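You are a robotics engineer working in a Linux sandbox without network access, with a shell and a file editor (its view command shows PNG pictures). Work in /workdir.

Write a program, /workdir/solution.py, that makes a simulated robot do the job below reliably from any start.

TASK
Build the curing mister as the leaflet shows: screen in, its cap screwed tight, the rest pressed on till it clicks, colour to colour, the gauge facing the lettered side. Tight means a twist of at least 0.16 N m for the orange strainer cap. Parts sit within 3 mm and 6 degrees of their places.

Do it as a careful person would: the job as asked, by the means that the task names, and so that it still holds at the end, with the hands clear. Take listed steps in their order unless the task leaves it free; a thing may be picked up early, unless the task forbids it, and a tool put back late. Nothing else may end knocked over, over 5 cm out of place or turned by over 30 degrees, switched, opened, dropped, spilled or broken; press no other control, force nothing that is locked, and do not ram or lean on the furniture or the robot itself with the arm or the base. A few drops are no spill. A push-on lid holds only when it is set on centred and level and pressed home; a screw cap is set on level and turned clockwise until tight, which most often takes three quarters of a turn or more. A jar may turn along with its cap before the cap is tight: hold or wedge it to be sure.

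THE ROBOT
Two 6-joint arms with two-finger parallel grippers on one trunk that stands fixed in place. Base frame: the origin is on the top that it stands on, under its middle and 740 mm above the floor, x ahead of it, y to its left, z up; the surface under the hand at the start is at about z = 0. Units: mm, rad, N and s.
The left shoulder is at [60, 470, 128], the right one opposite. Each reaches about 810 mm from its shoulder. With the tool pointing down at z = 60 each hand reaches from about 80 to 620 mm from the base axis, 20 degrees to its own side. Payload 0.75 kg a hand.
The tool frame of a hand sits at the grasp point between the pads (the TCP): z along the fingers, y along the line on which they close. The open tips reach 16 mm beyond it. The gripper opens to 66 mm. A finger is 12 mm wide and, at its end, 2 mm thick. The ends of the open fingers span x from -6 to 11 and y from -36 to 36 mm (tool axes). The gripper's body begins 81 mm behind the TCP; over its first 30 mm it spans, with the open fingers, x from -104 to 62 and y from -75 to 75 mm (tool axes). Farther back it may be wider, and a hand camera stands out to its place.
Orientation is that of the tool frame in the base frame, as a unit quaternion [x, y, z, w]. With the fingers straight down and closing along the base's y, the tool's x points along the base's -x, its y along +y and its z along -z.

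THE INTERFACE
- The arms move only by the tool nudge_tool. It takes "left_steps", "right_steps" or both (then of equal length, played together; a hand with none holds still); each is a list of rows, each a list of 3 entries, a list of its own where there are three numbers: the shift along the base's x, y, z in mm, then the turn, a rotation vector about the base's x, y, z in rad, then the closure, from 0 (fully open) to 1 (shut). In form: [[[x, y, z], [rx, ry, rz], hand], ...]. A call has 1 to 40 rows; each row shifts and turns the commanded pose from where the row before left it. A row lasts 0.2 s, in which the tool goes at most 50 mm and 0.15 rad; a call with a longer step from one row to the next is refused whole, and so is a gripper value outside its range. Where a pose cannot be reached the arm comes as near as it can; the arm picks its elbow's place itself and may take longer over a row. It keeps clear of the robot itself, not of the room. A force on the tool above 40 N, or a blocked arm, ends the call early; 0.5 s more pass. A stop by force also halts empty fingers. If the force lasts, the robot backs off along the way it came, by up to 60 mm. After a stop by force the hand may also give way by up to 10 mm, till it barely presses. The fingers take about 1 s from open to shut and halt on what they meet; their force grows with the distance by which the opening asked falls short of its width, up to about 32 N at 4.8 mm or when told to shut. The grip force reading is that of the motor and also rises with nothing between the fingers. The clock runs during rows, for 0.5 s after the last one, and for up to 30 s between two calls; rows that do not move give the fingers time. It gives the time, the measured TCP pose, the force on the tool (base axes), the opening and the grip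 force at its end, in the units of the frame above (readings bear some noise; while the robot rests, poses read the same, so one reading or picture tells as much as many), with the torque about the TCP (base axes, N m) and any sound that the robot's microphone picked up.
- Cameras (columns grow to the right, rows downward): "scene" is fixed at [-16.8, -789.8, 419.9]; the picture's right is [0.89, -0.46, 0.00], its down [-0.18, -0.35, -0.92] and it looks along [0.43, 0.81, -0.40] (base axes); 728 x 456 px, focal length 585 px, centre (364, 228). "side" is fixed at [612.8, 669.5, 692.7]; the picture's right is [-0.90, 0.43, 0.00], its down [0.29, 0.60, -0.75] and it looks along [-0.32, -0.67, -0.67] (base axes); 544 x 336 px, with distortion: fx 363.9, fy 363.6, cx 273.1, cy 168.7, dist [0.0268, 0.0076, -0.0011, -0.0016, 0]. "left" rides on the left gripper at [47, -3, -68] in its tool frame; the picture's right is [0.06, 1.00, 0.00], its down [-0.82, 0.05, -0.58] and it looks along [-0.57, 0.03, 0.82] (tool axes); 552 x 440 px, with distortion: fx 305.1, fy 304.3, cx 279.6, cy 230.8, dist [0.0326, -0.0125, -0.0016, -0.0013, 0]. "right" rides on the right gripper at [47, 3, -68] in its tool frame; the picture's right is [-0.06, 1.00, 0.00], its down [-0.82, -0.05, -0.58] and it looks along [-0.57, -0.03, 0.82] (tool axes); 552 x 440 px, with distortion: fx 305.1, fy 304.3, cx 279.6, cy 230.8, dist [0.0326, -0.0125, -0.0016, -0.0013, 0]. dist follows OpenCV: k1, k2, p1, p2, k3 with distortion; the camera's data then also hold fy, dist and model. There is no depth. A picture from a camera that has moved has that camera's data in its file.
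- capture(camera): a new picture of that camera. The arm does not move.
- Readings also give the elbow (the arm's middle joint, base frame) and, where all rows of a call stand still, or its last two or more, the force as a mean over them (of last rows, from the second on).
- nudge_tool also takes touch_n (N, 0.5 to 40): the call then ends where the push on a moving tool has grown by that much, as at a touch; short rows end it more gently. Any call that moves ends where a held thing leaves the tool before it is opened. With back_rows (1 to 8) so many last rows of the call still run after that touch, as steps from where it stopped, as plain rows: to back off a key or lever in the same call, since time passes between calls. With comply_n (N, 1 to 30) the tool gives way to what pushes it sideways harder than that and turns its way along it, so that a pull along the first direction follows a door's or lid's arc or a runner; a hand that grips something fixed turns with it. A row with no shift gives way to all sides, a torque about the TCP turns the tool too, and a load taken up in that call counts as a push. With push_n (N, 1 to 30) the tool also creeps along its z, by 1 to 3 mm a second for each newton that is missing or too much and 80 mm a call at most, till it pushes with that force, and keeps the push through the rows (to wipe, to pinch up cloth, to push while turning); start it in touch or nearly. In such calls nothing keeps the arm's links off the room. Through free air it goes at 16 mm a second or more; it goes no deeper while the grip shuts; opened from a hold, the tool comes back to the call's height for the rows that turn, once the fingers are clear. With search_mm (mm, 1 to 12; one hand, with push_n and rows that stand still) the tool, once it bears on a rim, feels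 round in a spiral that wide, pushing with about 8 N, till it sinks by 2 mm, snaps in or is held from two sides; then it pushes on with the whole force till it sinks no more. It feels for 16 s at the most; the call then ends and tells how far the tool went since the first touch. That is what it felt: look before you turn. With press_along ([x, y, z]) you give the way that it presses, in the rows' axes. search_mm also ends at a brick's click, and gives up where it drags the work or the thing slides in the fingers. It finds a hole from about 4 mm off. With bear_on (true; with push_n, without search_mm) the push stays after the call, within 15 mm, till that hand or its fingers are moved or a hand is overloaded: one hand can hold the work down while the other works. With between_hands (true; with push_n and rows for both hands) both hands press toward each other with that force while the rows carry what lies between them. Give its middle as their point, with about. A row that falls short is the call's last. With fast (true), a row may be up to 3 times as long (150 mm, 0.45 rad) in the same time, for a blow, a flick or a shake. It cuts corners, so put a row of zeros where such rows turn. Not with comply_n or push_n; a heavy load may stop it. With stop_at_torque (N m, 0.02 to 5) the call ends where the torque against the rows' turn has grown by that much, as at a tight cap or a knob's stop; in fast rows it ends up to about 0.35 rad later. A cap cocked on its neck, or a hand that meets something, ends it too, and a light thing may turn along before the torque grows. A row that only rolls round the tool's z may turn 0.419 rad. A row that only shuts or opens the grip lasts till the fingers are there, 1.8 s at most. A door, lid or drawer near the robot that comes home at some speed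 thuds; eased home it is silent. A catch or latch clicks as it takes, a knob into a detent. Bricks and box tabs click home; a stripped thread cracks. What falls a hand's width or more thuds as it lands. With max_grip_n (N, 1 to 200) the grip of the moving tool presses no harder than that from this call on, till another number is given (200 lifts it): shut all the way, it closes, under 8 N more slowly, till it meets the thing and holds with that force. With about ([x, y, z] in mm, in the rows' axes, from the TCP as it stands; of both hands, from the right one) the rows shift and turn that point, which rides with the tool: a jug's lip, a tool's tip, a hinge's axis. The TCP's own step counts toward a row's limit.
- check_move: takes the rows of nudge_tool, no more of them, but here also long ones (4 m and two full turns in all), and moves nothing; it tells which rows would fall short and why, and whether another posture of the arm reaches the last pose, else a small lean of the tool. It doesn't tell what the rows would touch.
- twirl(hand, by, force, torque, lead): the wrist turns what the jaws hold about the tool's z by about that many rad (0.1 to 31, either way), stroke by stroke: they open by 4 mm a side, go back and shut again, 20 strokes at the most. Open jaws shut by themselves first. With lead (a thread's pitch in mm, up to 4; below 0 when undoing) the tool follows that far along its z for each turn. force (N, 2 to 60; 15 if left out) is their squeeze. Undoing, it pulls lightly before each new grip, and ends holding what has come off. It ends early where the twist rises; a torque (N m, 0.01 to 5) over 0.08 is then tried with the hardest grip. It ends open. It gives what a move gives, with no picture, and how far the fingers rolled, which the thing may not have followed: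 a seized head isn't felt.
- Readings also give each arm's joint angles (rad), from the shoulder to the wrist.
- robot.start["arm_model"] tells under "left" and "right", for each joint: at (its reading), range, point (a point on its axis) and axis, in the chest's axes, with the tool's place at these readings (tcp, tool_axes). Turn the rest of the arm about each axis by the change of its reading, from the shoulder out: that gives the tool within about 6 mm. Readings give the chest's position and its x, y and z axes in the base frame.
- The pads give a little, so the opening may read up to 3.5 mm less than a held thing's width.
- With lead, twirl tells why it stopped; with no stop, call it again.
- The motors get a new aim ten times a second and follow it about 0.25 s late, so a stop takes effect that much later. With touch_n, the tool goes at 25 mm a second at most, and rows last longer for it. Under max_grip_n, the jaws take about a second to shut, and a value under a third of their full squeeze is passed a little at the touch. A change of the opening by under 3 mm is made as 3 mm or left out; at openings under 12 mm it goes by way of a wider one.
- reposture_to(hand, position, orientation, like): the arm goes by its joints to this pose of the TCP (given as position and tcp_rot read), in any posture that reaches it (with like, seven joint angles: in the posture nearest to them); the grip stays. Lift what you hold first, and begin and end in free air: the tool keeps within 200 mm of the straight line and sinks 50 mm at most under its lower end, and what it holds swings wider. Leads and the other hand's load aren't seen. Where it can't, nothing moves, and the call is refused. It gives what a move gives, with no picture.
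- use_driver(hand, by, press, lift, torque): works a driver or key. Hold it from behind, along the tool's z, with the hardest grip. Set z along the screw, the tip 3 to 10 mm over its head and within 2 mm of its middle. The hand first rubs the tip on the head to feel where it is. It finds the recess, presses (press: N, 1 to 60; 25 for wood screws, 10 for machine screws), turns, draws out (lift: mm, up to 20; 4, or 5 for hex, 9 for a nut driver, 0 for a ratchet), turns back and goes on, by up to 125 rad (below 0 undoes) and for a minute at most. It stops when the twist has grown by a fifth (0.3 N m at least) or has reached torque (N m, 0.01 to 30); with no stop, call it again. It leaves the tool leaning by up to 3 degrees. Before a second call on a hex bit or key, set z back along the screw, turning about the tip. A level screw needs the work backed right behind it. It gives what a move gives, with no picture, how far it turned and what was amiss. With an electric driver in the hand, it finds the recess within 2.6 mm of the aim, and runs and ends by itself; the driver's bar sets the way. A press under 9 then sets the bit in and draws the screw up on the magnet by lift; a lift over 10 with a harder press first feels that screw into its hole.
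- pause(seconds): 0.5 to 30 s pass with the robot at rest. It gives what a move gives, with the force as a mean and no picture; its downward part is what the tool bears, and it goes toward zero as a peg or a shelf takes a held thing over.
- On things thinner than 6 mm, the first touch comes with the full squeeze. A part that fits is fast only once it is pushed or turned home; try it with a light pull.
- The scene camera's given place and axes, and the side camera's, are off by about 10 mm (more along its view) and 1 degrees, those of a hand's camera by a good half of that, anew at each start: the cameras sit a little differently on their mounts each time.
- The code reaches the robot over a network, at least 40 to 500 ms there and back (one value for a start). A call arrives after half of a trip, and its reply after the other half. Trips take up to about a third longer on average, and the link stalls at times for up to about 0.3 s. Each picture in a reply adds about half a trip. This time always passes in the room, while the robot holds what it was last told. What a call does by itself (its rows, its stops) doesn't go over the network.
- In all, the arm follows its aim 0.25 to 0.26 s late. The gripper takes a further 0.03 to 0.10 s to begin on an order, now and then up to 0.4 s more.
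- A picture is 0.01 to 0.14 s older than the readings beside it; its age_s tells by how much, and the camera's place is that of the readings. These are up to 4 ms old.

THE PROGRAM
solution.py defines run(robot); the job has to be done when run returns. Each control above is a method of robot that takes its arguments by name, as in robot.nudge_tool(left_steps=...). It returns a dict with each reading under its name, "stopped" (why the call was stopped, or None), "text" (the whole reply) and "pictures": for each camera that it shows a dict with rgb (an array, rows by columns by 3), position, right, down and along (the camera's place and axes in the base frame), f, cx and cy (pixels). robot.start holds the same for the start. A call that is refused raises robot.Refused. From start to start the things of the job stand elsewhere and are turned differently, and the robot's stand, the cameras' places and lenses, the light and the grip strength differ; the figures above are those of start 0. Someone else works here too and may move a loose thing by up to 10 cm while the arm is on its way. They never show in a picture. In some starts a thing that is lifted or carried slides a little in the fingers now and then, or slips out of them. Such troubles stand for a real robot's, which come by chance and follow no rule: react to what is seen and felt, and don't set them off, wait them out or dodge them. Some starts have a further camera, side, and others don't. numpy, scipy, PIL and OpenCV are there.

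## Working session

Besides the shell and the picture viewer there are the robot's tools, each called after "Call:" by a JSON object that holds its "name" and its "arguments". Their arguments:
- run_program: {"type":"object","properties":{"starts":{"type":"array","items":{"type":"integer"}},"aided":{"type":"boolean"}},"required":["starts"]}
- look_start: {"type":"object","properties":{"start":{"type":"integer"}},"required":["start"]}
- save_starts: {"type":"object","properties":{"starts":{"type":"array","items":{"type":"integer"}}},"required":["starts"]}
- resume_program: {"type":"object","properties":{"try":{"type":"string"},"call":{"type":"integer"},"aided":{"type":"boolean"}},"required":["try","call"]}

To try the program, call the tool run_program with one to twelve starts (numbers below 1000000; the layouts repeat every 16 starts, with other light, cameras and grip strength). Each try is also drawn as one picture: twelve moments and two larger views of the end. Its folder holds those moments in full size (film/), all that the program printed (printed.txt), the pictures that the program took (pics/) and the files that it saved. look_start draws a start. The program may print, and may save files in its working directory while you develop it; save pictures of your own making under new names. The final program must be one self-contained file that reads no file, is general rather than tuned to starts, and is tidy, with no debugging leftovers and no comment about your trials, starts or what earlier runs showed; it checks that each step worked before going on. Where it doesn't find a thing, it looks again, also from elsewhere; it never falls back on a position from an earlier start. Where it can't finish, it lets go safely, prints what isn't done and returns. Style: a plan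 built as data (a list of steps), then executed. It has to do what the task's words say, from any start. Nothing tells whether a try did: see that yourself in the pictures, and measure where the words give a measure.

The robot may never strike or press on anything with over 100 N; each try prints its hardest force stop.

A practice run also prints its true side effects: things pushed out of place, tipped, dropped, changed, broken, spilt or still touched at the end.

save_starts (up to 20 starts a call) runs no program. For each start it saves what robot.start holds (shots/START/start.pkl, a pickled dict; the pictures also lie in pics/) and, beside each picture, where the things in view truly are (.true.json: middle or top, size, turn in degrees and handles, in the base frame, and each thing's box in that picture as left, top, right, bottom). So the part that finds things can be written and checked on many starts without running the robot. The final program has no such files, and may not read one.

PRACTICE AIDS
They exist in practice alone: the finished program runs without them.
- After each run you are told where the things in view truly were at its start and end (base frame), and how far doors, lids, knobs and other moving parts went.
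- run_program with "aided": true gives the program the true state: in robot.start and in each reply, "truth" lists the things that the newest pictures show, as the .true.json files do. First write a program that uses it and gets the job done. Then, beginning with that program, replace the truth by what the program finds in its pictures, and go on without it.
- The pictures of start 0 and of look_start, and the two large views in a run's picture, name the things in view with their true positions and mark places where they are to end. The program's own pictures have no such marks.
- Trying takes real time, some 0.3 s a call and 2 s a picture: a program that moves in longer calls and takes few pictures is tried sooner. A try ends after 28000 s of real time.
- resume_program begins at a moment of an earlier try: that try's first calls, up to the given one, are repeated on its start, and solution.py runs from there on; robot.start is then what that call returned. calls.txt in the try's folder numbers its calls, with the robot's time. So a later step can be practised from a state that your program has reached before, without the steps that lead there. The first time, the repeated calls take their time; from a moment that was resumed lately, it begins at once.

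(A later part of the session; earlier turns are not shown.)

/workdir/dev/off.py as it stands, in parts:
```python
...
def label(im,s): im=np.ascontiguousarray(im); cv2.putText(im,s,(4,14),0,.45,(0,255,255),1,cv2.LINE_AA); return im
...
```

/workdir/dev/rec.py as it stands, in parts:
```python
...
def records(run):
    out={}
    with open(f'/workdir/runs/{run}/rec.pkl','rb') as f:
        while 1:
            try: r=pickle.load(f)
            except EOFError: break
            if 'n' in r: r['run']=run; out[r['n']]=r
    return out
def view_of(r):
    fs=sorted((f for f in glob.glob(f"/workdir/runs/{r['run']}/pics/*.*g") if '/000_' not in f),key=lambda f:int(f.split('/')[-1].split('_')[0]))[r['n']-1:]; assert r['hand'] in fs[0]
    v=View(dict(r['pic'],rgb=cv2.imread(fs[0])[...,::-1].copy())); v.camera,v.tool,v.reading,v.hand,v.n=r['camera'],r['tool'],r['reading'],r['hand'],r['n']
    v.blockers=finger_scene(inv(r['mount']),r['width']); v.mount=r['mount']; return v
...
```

```bash
cd /workdir && sed -n 36,52p runs/018_start33/log.txt | cut -c1-220; sed -n 455,492p runs/018_start34/log.txt | cut -c1-220; sed -n 228,305p runs/018_start35/log.txt | cut -c1-200
```

```text
  82   183   15    fit_on_seat> #31 [-0.  -0.2 -2.2 -0.4  0.2 -0. ]
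  82   183   15   sits_right> True err [ 5.3  1.3 -0.1] tilt 0/0 TRUE off [ 2. -0.  0.] tilt 0 yaw 42 blk [356.0, 97.0] -70.0
  82   183   15  drop_in> DONE screen
  82   183   15  screw_on strainer cap
  82   183   15   inspect strainer cap
  87   195   16    locate> #33 strainer cap 0.95 err [ 5.5  0.1 -1.1] tilt 91/90
  87   195   17    SETBACK in route no grip leads to the seat
  87   195   17  recover 
  89   199   17  screw_on strainer cap
  89   199   18    SETBACK in route no grip leads to the seat
  89   199   18  recover 
  91   203   18  screw_on strainer cap
  91   203   18    SETBACK in route no grip leads to the seat
  91   203   18  recover 
  93   206   18  screw_on strainer cap
  93   206   19    SETBACK in route no grip leads to the seat
  93   206   19  recover 
 761  1689   76    fit_on_seat> #147 [ 0.1  0.1  0.8 -0.2  1.4 -0. ]
 761  1689   76   sits_right> True err [-0.1 -0.1  0.3] tilt 0/1 TRUE off [-1. -1.  0.] tilt 1 yaw 121 blk [368.0, 70.0] -177.0
 761  1689   76  press_on> DONE yellow nozzle
 761  1689   76  press_on gauge
 761  1689   76   inspect gauge
 766  1704   76    locate> #149 gauge 0.74 err [ 1.  -0.4  2.2] tilt 89/91
 766  1704   78   route> left lean 64 r 20 cost 7.3 spot (array([316., 253.,  12.]), array([0., 0., 1.]))
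 766  1704   78   pick gauge
 769  1711   78    judge #150 0.63 moved [-0.   0.1  0.1  1.8  3.1 -0.7] err [ 0.7 -0.6  0.4] tilt 93/91
 769  1711   78    SETBACK in pick the grip is blocked
 769  1711   78  recover 
 771  1714   78  press_on gauge
 771  1714   78   inspect gauge
 776  1722   79    locate> #152 gauge 0.81 err [ 1.3 -0.2  2.2] tilt 90/91
 776  1722   80   route> left lean 64 r 20 cost 7.7 spot (array([250., 245.,  12.]), array([0., 0., 1.]))
 776  1722   80   pick gauge
 779  1730   80    judge #153 0.63 moved [-0.9 -0.  -0.9  2.9  5.   0.4] err [ 0.4 -0.  -1.7] tilt 96/91
 779  1730   80    SETBACK in pick the grip is blocked
 779  1730   80  recover 
 781  1733   80  press_on gauge
 781  1733   80   inspect gauge
 786  1742   80    locate> #155 gauge 0.74 err [ 1.4 -0.4  1.9] tilt 90/91
 786  1742   82   route> left lean 64 r 20 cost 9.2 spot (array([307., 247.,  12.]), array([0., 0., 1.]))
 786  1742   82   pick gauge
 789  1750   82    judge #156 0.65 moved [-0.5  0.3  0.4  1.7  2.8 -0.6] err [ 0.6 -0.4  0.5] tilt 93/91
 789  1750   82    SETBACK in pick the grip is blocked
 789  1750   82  recover 
 791  1753   82  press_on gauge
 791  1753   82   inspect gauge
 796  1761   83    locate> #158 gauge 0.76 err [ 1.2 -0.3  2. ] tilt 90/91; drain cap 0.60 err [155.   76.1   0.6] tilt 87/0
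 796  1761   84   route> left lean 64 r 20 cost 7.9 spot (array([327., 250.,  12.]), array([0., 0., 1.]))
 796  1761   84   pick gauge
 799  1768   84    judge #159 0.69 moved [-0.4  0.  -0.   1.6  2.7 -0.7] err [ 0.6 -0.6  0.3] tilt 93/91
 799  1768   84    SETBACK in pick the grip is blocked
 799  1768   84  recover 
 801  1771   84  press_on green knob
 801  1771   84   inspect green knob
 807  1788   84    locate> #161 green knob 0.82 err [-0.   2.7  0.1] tilt 0/0
 432   824   31     take_in> #79 True sup 0.92 n 424 chi 1 moved [-0.2 -0.2 -0.6  0. ]
 432   824   31    fit_on_seat> #79 [-0.1 -0.   0.2  0.6  1.2  0. ]
 432   824   31   sits_right> True err [-4.9 -0.7 -0.4] tilt 0/1 TRUE off [-1. -1.  0.] tilt 1 yaw 163 blk [319.0, 85.0] -169.0
 432   824   31  press_on> DONE green nozzle
 432   824   31  press_on yellow nozzle
 432   824   31   inspect yellow nozzle
 438   837   31    locate> #81 yellow nozzle 0.86 err [-2.8  0.4 -0.4] tilt 90/90
 438   837   32   route> right lean 54 r 10 cost 5.2 spot None
 438   837   32   pick yellow nozzle
 443   861   33    judge #82 0.92 moved [ 0.1  0.7 -0.6 -0.6  1.2  0.3] err [-2.7  1.  -0.7] tilt 88/90
 443   861   33    SETBACK in pick the grip is blocked
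 443   861   33  recover 
 445   863   33  press_on red nozzle
 445   863   33   inspect red nozzle
 451   878   33    locate> #84 red nozzle 0.91 err [-2.8  0.3 -0.4] tilt 88/90
 451   878   34   route> right lean -44 r 10 cost 4.2 spot None
 451   878   34   pick red nozzle
 454   887   34    judge #85 0.86 moved [ 0.3  0.6  0.   0.  -0.2 -0.4] err [-2.4  1.  -0.4] tilt 89/90
 456   890   34    settle> True [ 0.5 -0.9 -0.5]
 457   892   34    settle> True [-0.3  0.   1.2]
 460   895   34    find_in_hand> #86 sup 0.74 n 124 change [-0.4  0.1 -0.9 -0.7 -0.1 -0.7] y 0.1 w 18.0 err [-2.4  1.5  0.6] tilt 89/90
 460   895   34   lower_onto 
 462   904   34    find_in_hand> #87 sup 0.76 n 122 change [-0.   0.   0.   0.1  0.2  0.1] y 0.1 w 18.0 err [-4.4  0.1  0.1] tilt 0/2
 462   904   34    take_in> #87 True sup 0.92 n 478 chi 0 moved [ 0.1  0.2  0.  -0. ]
 464   906   34    find_in_hand> #88 sup 0.77 n 112 change [-0.1 -0.  -0.   0.  -0.2  0. ] y 0.1 w 18.0 err [-4.3  0.   0.4] tilt 0/1
 464   906   35    take_in> #88 True sup 0.89 n 505 chi 0 moved [0.  0.1 0.2 0. ]
 466   909   35    settle> True [-0.2 -0.2 -1.8]
 467   914   35    wiggle_to> over [ 1.2 -0.8  6.9] entry 10.0 F [-1.4, -5.5, 8.6] T [-0.17, 0.43, 0.31] w 18.0
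 468   918   35    wiggle_to> over [ 0.9 -0.7  4.5] entry 10.0 F [-6.8, -9.6, 6.2] T [0.05, -0.16, -0.13] w 18.0
 468   918   35   press_home lean 44 q2 1.54
 469   919   35    push over [ 1.2 -0.5  4.1] tilt [ 0.  -0.1  0.3] F [3.0, -0.7, 14.8] T [-0.12, 0.38, 0.32] w 18.0
 470   920   35    !! stopped None heard snap
 470   920   35    push over [ 1.2 -0.4 -0.2] tilt [-0.2 -0.2  0.4] F [2.0, 1.9, 13.3] T [0.27, -0.2, -0.1] w 18.0
 470   920   35   press_home> True
 470   920   35   let_go F [2.0, 1.9, 13.3] T [0.27, -0.2, -0.1] w 18.0
 475   926   35     take_in> #89 True sup 0.91 n 613 chi 1 moved [0.1 0.4 0.5 0. ]
 475   926   35    fit_on_seat> #89 [0.2 0.3 0.6 0.3 0.  0. ]
 475   926   35   sits_right> True err [-5.  -0.3 -0.3] tilt 0/1 TRUE off [-1.  0.  0.] tilt 1 yaw 93 blk [319.0, 85.0] -169.0
 475   926   35  press_on> DONE red nozzle
 475   926   35  press_on yellow nozzle
 475   926   35   inspect yellow nozzle
 480   938   35    locate> #91 yellow nozzle 0.94 err [-3.   0.5 -0.4] tilt 89/90
 480   938   36   route> right lean 54 r 10 cost 5.3 spot None
 480   938   36   pick yellow nozzle
 484   953   36    judge #92 0.91 moved [-0.2  0.2 -0.5 -0.5  1.   0.3] err [-3.2  0.6 -0.6] tilt 88/90
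 484   953   36    SETBACK in pick the grip is blocked
 484   953   36  recover 
 486   956   36  press_on yellow nozzle
 486   956   36   inspect yellow nozzle
 491   965   37    locate> #94 yellow nozzle 0.90 err [-3.1  0.6 -0.4] tilt 90/90
 491   965   37   route> right lean 54 r 10 cost 5.2 spot None
 491   965   37   pick yellow nozzle
 494   972   38    judge #95 0.91 moved [ 0.   0.  -0.5 -0.8  1.7  0.5] err [-3.1  0.6 -0.5] tilt 88/90
 494   972   38    SETBACK in pick the grip is blocked
 494   972   38  recover 
 496   974   38  press_on yellow nozzle
 496   974   38   inspect yellow nozzle
 501   986   38    locate> #97 yellow nozzle 0.88 err [-3.   0.8 -0.6] tilt 90/90
 501   986   39   route> right lean 54 r 10 cost 5.2 spot None
 501   986   39   pick yellow nozzle
 505   998   39    judge #98 0.91 moved [-0.2  0.1 -0.6 -0.2  0.4  0.5] err [-3.2  0.7 -1. ] tilt 89/90
 505   998   39    SETBACK in pick the grip is blocked
 505   998   39  recover 
 507  1001   39  press_on gauge
 507  1001   39   inspect gauge
 515  1022   40    locate> #100 gauge 0.72 err [-3.2  0.9  0.4] tilt 89/91
 515  1022   41    SETBACK in route no grip leads to the seat
 515  1022   41  recover 
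 517  1026   41  press_on gauge
 517  1026   42    SETBACK in route no grip leads to the seat
 517  1026   42  recover 
 519  1029   42  press_on gauge
 519  1029   43    SETBACK in route no grip leads to the seat
 519  1029   43  recover 
 521  1033   43  press_on gauge
 521  1033   44    SETBACK in route no grip leads to the seat
 521  1033   44  recover 
 523  1036   44  press_on green knob
```

```bash
cd /workdir/dev && cat > t_grip.py <<'EOF'
from t_path import *
ims=[]
for run,ns,name in (('018_start33',(32,33),'strainer cap'),('018_start34',(149,150),'gauge'),('018_start35',(81,82),'yellow nozzle'),('018_start35',(99,100),'gauge')):
    R=records(run)
    for n in ns:
        r=R[n]; v=view_of(r); ims.append(label(cv2.resize(v.rgb[...,::-1].clip(0,255).astype(np.uint8),None,fx=.7,fy=.7),'%s #%d'%(run[-2:],n)))
cv2.imwrite('/workdir/view/m.png',np.vstack([np.hstack(ims[:4]),np.hstack(ims[4:])]))
EOF
python3 t_grip.py
```

```text
(no output)
```

View /workdir/view/m.png

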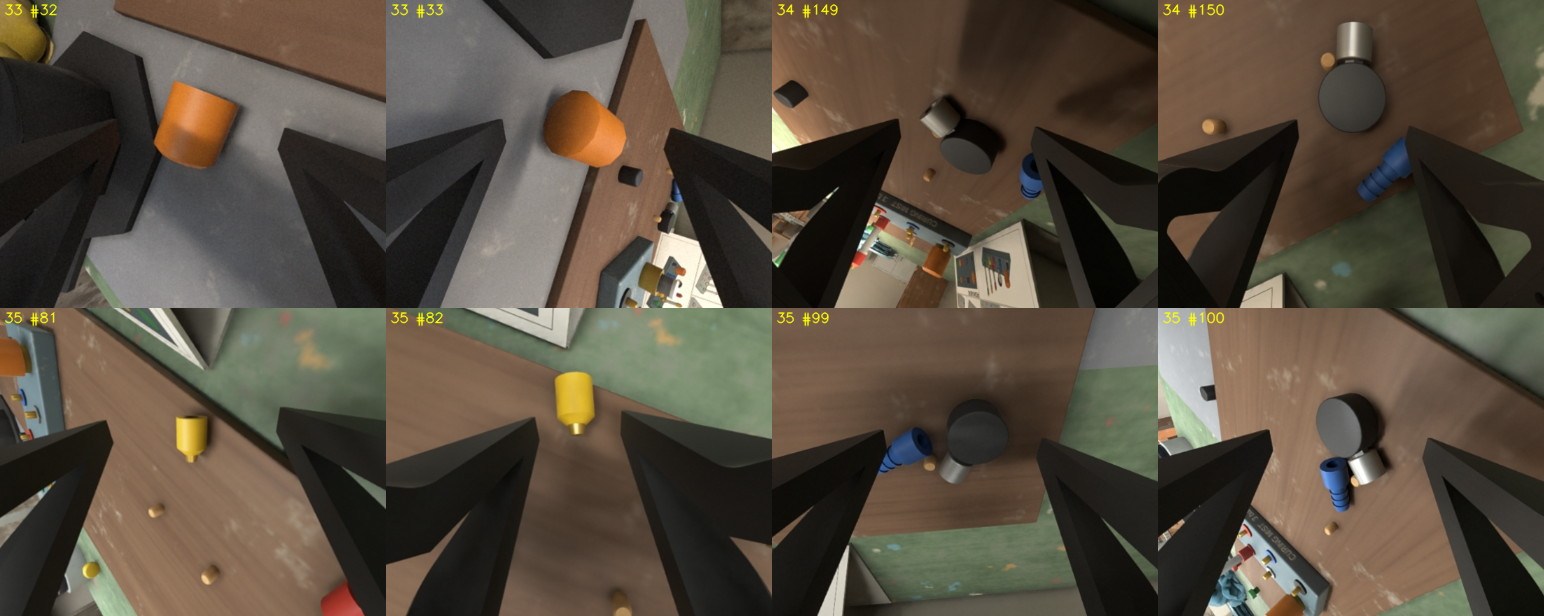

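```bash
cd /workdir; cat tools/inserts.py; python3 tools/inserts.py 018 | cut -c1-200 | head -120
```

```text
import re,sys,glob
rows=[]
for d in sorted(sum([glob.glob('/workdir/runs/'+a+'*') for a in sys.argv[1:]],[])):
    try: L=open(d+'/log.txt').read().split('\n')
    except: continue
    part=None; cur=None
    for l in L:
        m=re.search(r'(?:press_on|drop_in|screw_on) (.*)',l)
        if m and 'SETBACK' not in l: part=m.group(1)
        m=re.search(r'route> (\S+) lean (\S+) r (\S+)',l)
        if m: g=m.groups()
        if re.search(r'lower_onto $',l): cur=[part.split()[-1],part,d.split('/')[-1][-2:],g,0,'',[]]; rows.append(cur)
        if 'settle>' in l and cur: st=1
        if 'wiggle_to>' in l and cur:
            cur[4]+=1
        if 'SETBACK in lower_onto' in l and cur: cur[5]=l.split('lower_onto')[1][:22]
import itertools
for k,grp in itertools.groupby(sorted(rows,key=lambda r:r[:3]),lambda r:r[0]):
    print(k+':',' '.join('%s%s%s/%s=%d%s'%(r[2],r[1][0],r[3][0][0].upper(),r[3][1],r[4],'!'+r[5].strip()[:9] if r[5] else '') for r in grp))
cap: 32dL/24=1 33dL/12=1 34dL/12=1 35dL/24=1 36dR/0=6 37dL/24=1 38dL/24=1 39dL/0=1 32sL/24=1 34sL/24=1 35sL/-24=7 36sL/34=1 37sL/-34=0!no clear  37sL/0=1 38sL/12=2 39sL/-24=4
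gauge: 32gL/0=1 33gL/-44=12!it does n 33gL/12=1 36gL/-44=3 37gL/-44=1 38gL/12=1 39gL/-64=1
knob: 32gL/12=1 33gR/12=4 34gR/34=0!no clear  34gL/34=1 35gL/12=3 36gL/12=1 37gR/54=5 38gR/12=2 39gR/34=1 32rL/12=3 33rR/24=4 34rL/24=3 35rL/12=1 36rR/34=5 37rR/24=1 39rR/24=2 32yL/44=4 33yR/12=1 34yL
nozzle: 32gR/44=4 33gR/-34=10 34gR/-34=2 35gR/-64=2 36gR/54=0!the block 36gL/12=1 37gL/0=5 38gR/0=3 39gR/54=0!the block 39gL/44=0!the block 39gL/34=1 32rR/64=4 33rR/-44=3 34rR/64=4 35rR/-44=2 36rR/-44
riser: 32gR/34=1 33gR/34=1 34gR/34=12!it does n 34gR/34=1 35gR/34=1 36gR/44=9 37gL/44=1 38gR/34=1 39gR/54=5 32rR/44=1 33rR/-54=3 34rR/44=1 35rR/-34=1 36rR/44=3 37rR/44=1 38rR/-34=0!no clear  38rR/0=2!
screen: 32sL/0=0!the block 32sL/0=1 33sL/0=2 34sL/-34=1 35sL/12=1 36sL/-34=0!no clear  36sL/34=1 37sL/0=1 38sL/12=1 39sL/0=1
tail: 32hL/-44=2 33hL/-44=1 34hL/-44=0!it has sh 34hL/-34=1 35hL/-44=2 36hR/-44=1 37hL/12=1 38hL/-34=1 39hL/-44=1 39hL/-44=1 39hL/-44=1 39hL/-44=1 39hL/-44=1 39hL/-44=1 39hL/-44=5
```

```bash
cd /workdir && python3 tools/presses.py 018 | cut -c1-210 | grep -v "^$" | awk 'NR%2==0' | head -60
```

```text
drain cap      018_start33  lean   8 q2 2.08 True  0.5/14 0.1/20
drain cap      018_start35  lean  21 q2 1.73 True  0.4/11 -0.6/10
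drain cap      018_start37  lean  21 q2 1.16 True  0.7/13
drain cap      018_start39  lean   2 q2 1.76 True  0.6/13
gauge          018_start33  lean  12 q2 1.67 True  0.9/9 0.9/14 0.8/16 -0.2/20
gauge          018_start37  lean  44 q2 1.98 True  2.4/10 1.1/13 0.7/16
gauge          018_start39  lean  66 q2 2.12 True  1.8/12 0.5/20
green knob     018_start33  lean   9 q2 1.17 True  0.4/11 -0.3/15
green knob     018_start35  lean  10 q2 1.88 True  0.6/12 0.3/14 -0.7/18
green knob     018_start37  lean  52 q2 0.83 True  0.9/10 0.8/12 -0.1/19
green knob     018_start39  lean  33 q2 1.14 True  0.6/11 0.3/12 -0.4/19
red knob       018_start33  lean  21 q2 1.01 True  0.5/14 0.4/18 -0.4/-4
red knob       018_start35  lean  10 q2 1.74 True  0.2/11 -0.8/18
red knob       018_start37  lean  21 q2 0.96 True  -0.4/14 -1.3/14
yellow knob    018_start32  lean  41 q2 1.88 True  -0.6/12 -1.7/20
yellow knob    018_start34  lean  43 q2 1.46 True  -0.0/18
yellow knob    018_start36  lean  20 q2 1.11 True  0.2/6 -0.3/14 -1.3/26
yellow knob    018_start38  lean   3 q2 0.92 True  -0.9/16
green nozzle   018_start32  lean  46 q2 1.26 True  5.3/16 0.9/18
green nozzle   018_start34  lean  30 q2 1.43 True  4.1/19 0.7/12
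green nozzle   018_start36  lean  11 q2 1.56 True  0.6/13
green nozzle   018_start38  lean   2 q2 1.21 True  1.4/19
red nozzle     018_start32  lean  66 q2 0.98 True  5.5/14 1.5/19
red nozzle     018_start34  lean  65 q2 1.16 True  4.8/13 0.4/18
red nozzle     018_start36  lean  44 q2 1.62 True  3.7/15 -0.8/15
red nozzle     018_start39  lean  65 q2 1.08 True  1.3/11
yellow nozzle  018_start33  lean  54 q2 1.06 True  0.8/11
yellow nozzle  018_start36  lean  65 q2 1.15 True  4.7/15 0.6/20
yellow nozzle  018_start39  lean  47 q2 1.91 True  5.6/12 1.6/16
green riser    018_start33  lean  35 q2 1.47 True  2.4/12 2.7/16 1.5/17
green riser    018_start35  lean  32 q2 1.79 True  2.3/12 2.0/14 1.2/19
green riser    018_start37  lean  45 q2 1.13 True  1.1/10 -0.2/23
green riser    018_start39  lean  54 q2 1.16 True  2.0/10 0.9/14
red riser      018_start33  lean  54 q2 1.02 True  1.4/12 0.5/18
red riser      018_start35  lean  35 q2 1.41 True  1.6/14 0.5/13
red riser      018_start37  lean  41 q2 1.34 True  1.7/9 0.3/12
yellow riser   018_start32  lean  35 q2 1.00 True  2.3/9 1.3/19
yellow riser   018_start34  lean  35 q2 1.61 True  1.8/10 1.5/12 0.4/18
yellow riser   018_start36  lean  35 q2 1.81 True  1.9/15 1.1/18
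yellow riser   018_start38  lean  34 q2 1.13 True  2.5/16 1.5/21
hose tail      018_start32  lean  47 q2 1.40 True  -1.3/13 -2.5/21
hose tail      018_start34  lean  32 q2 1.80 True  -0.5/7 -2.7/8 -3.0/14 -3.4/17 -4.3/24
hose tail      018_start36  lean  43 q2 1.14 True  -2.3/10 -2.5/17 -3.6/23
hose tail      018_start38  lean  33 q2 1.95 True  1.4/9 1.1/14 0.4/16 -1.0/24
hose tail      018_start39  lean  40 q2 1.15 False 1.1/14 0.9/24 1.0/32 1.3/0
hose tail      018_start39  lean  42 q2 1.14 False 1.1/15 1.0/23 1.0/32 1.0/37 1.3/-0
hose tail      018_start39  lean  43 q2 1.12 False 0.6/14 0.4/23 -1.8/27 -1.9/38 -1.9/-0
```

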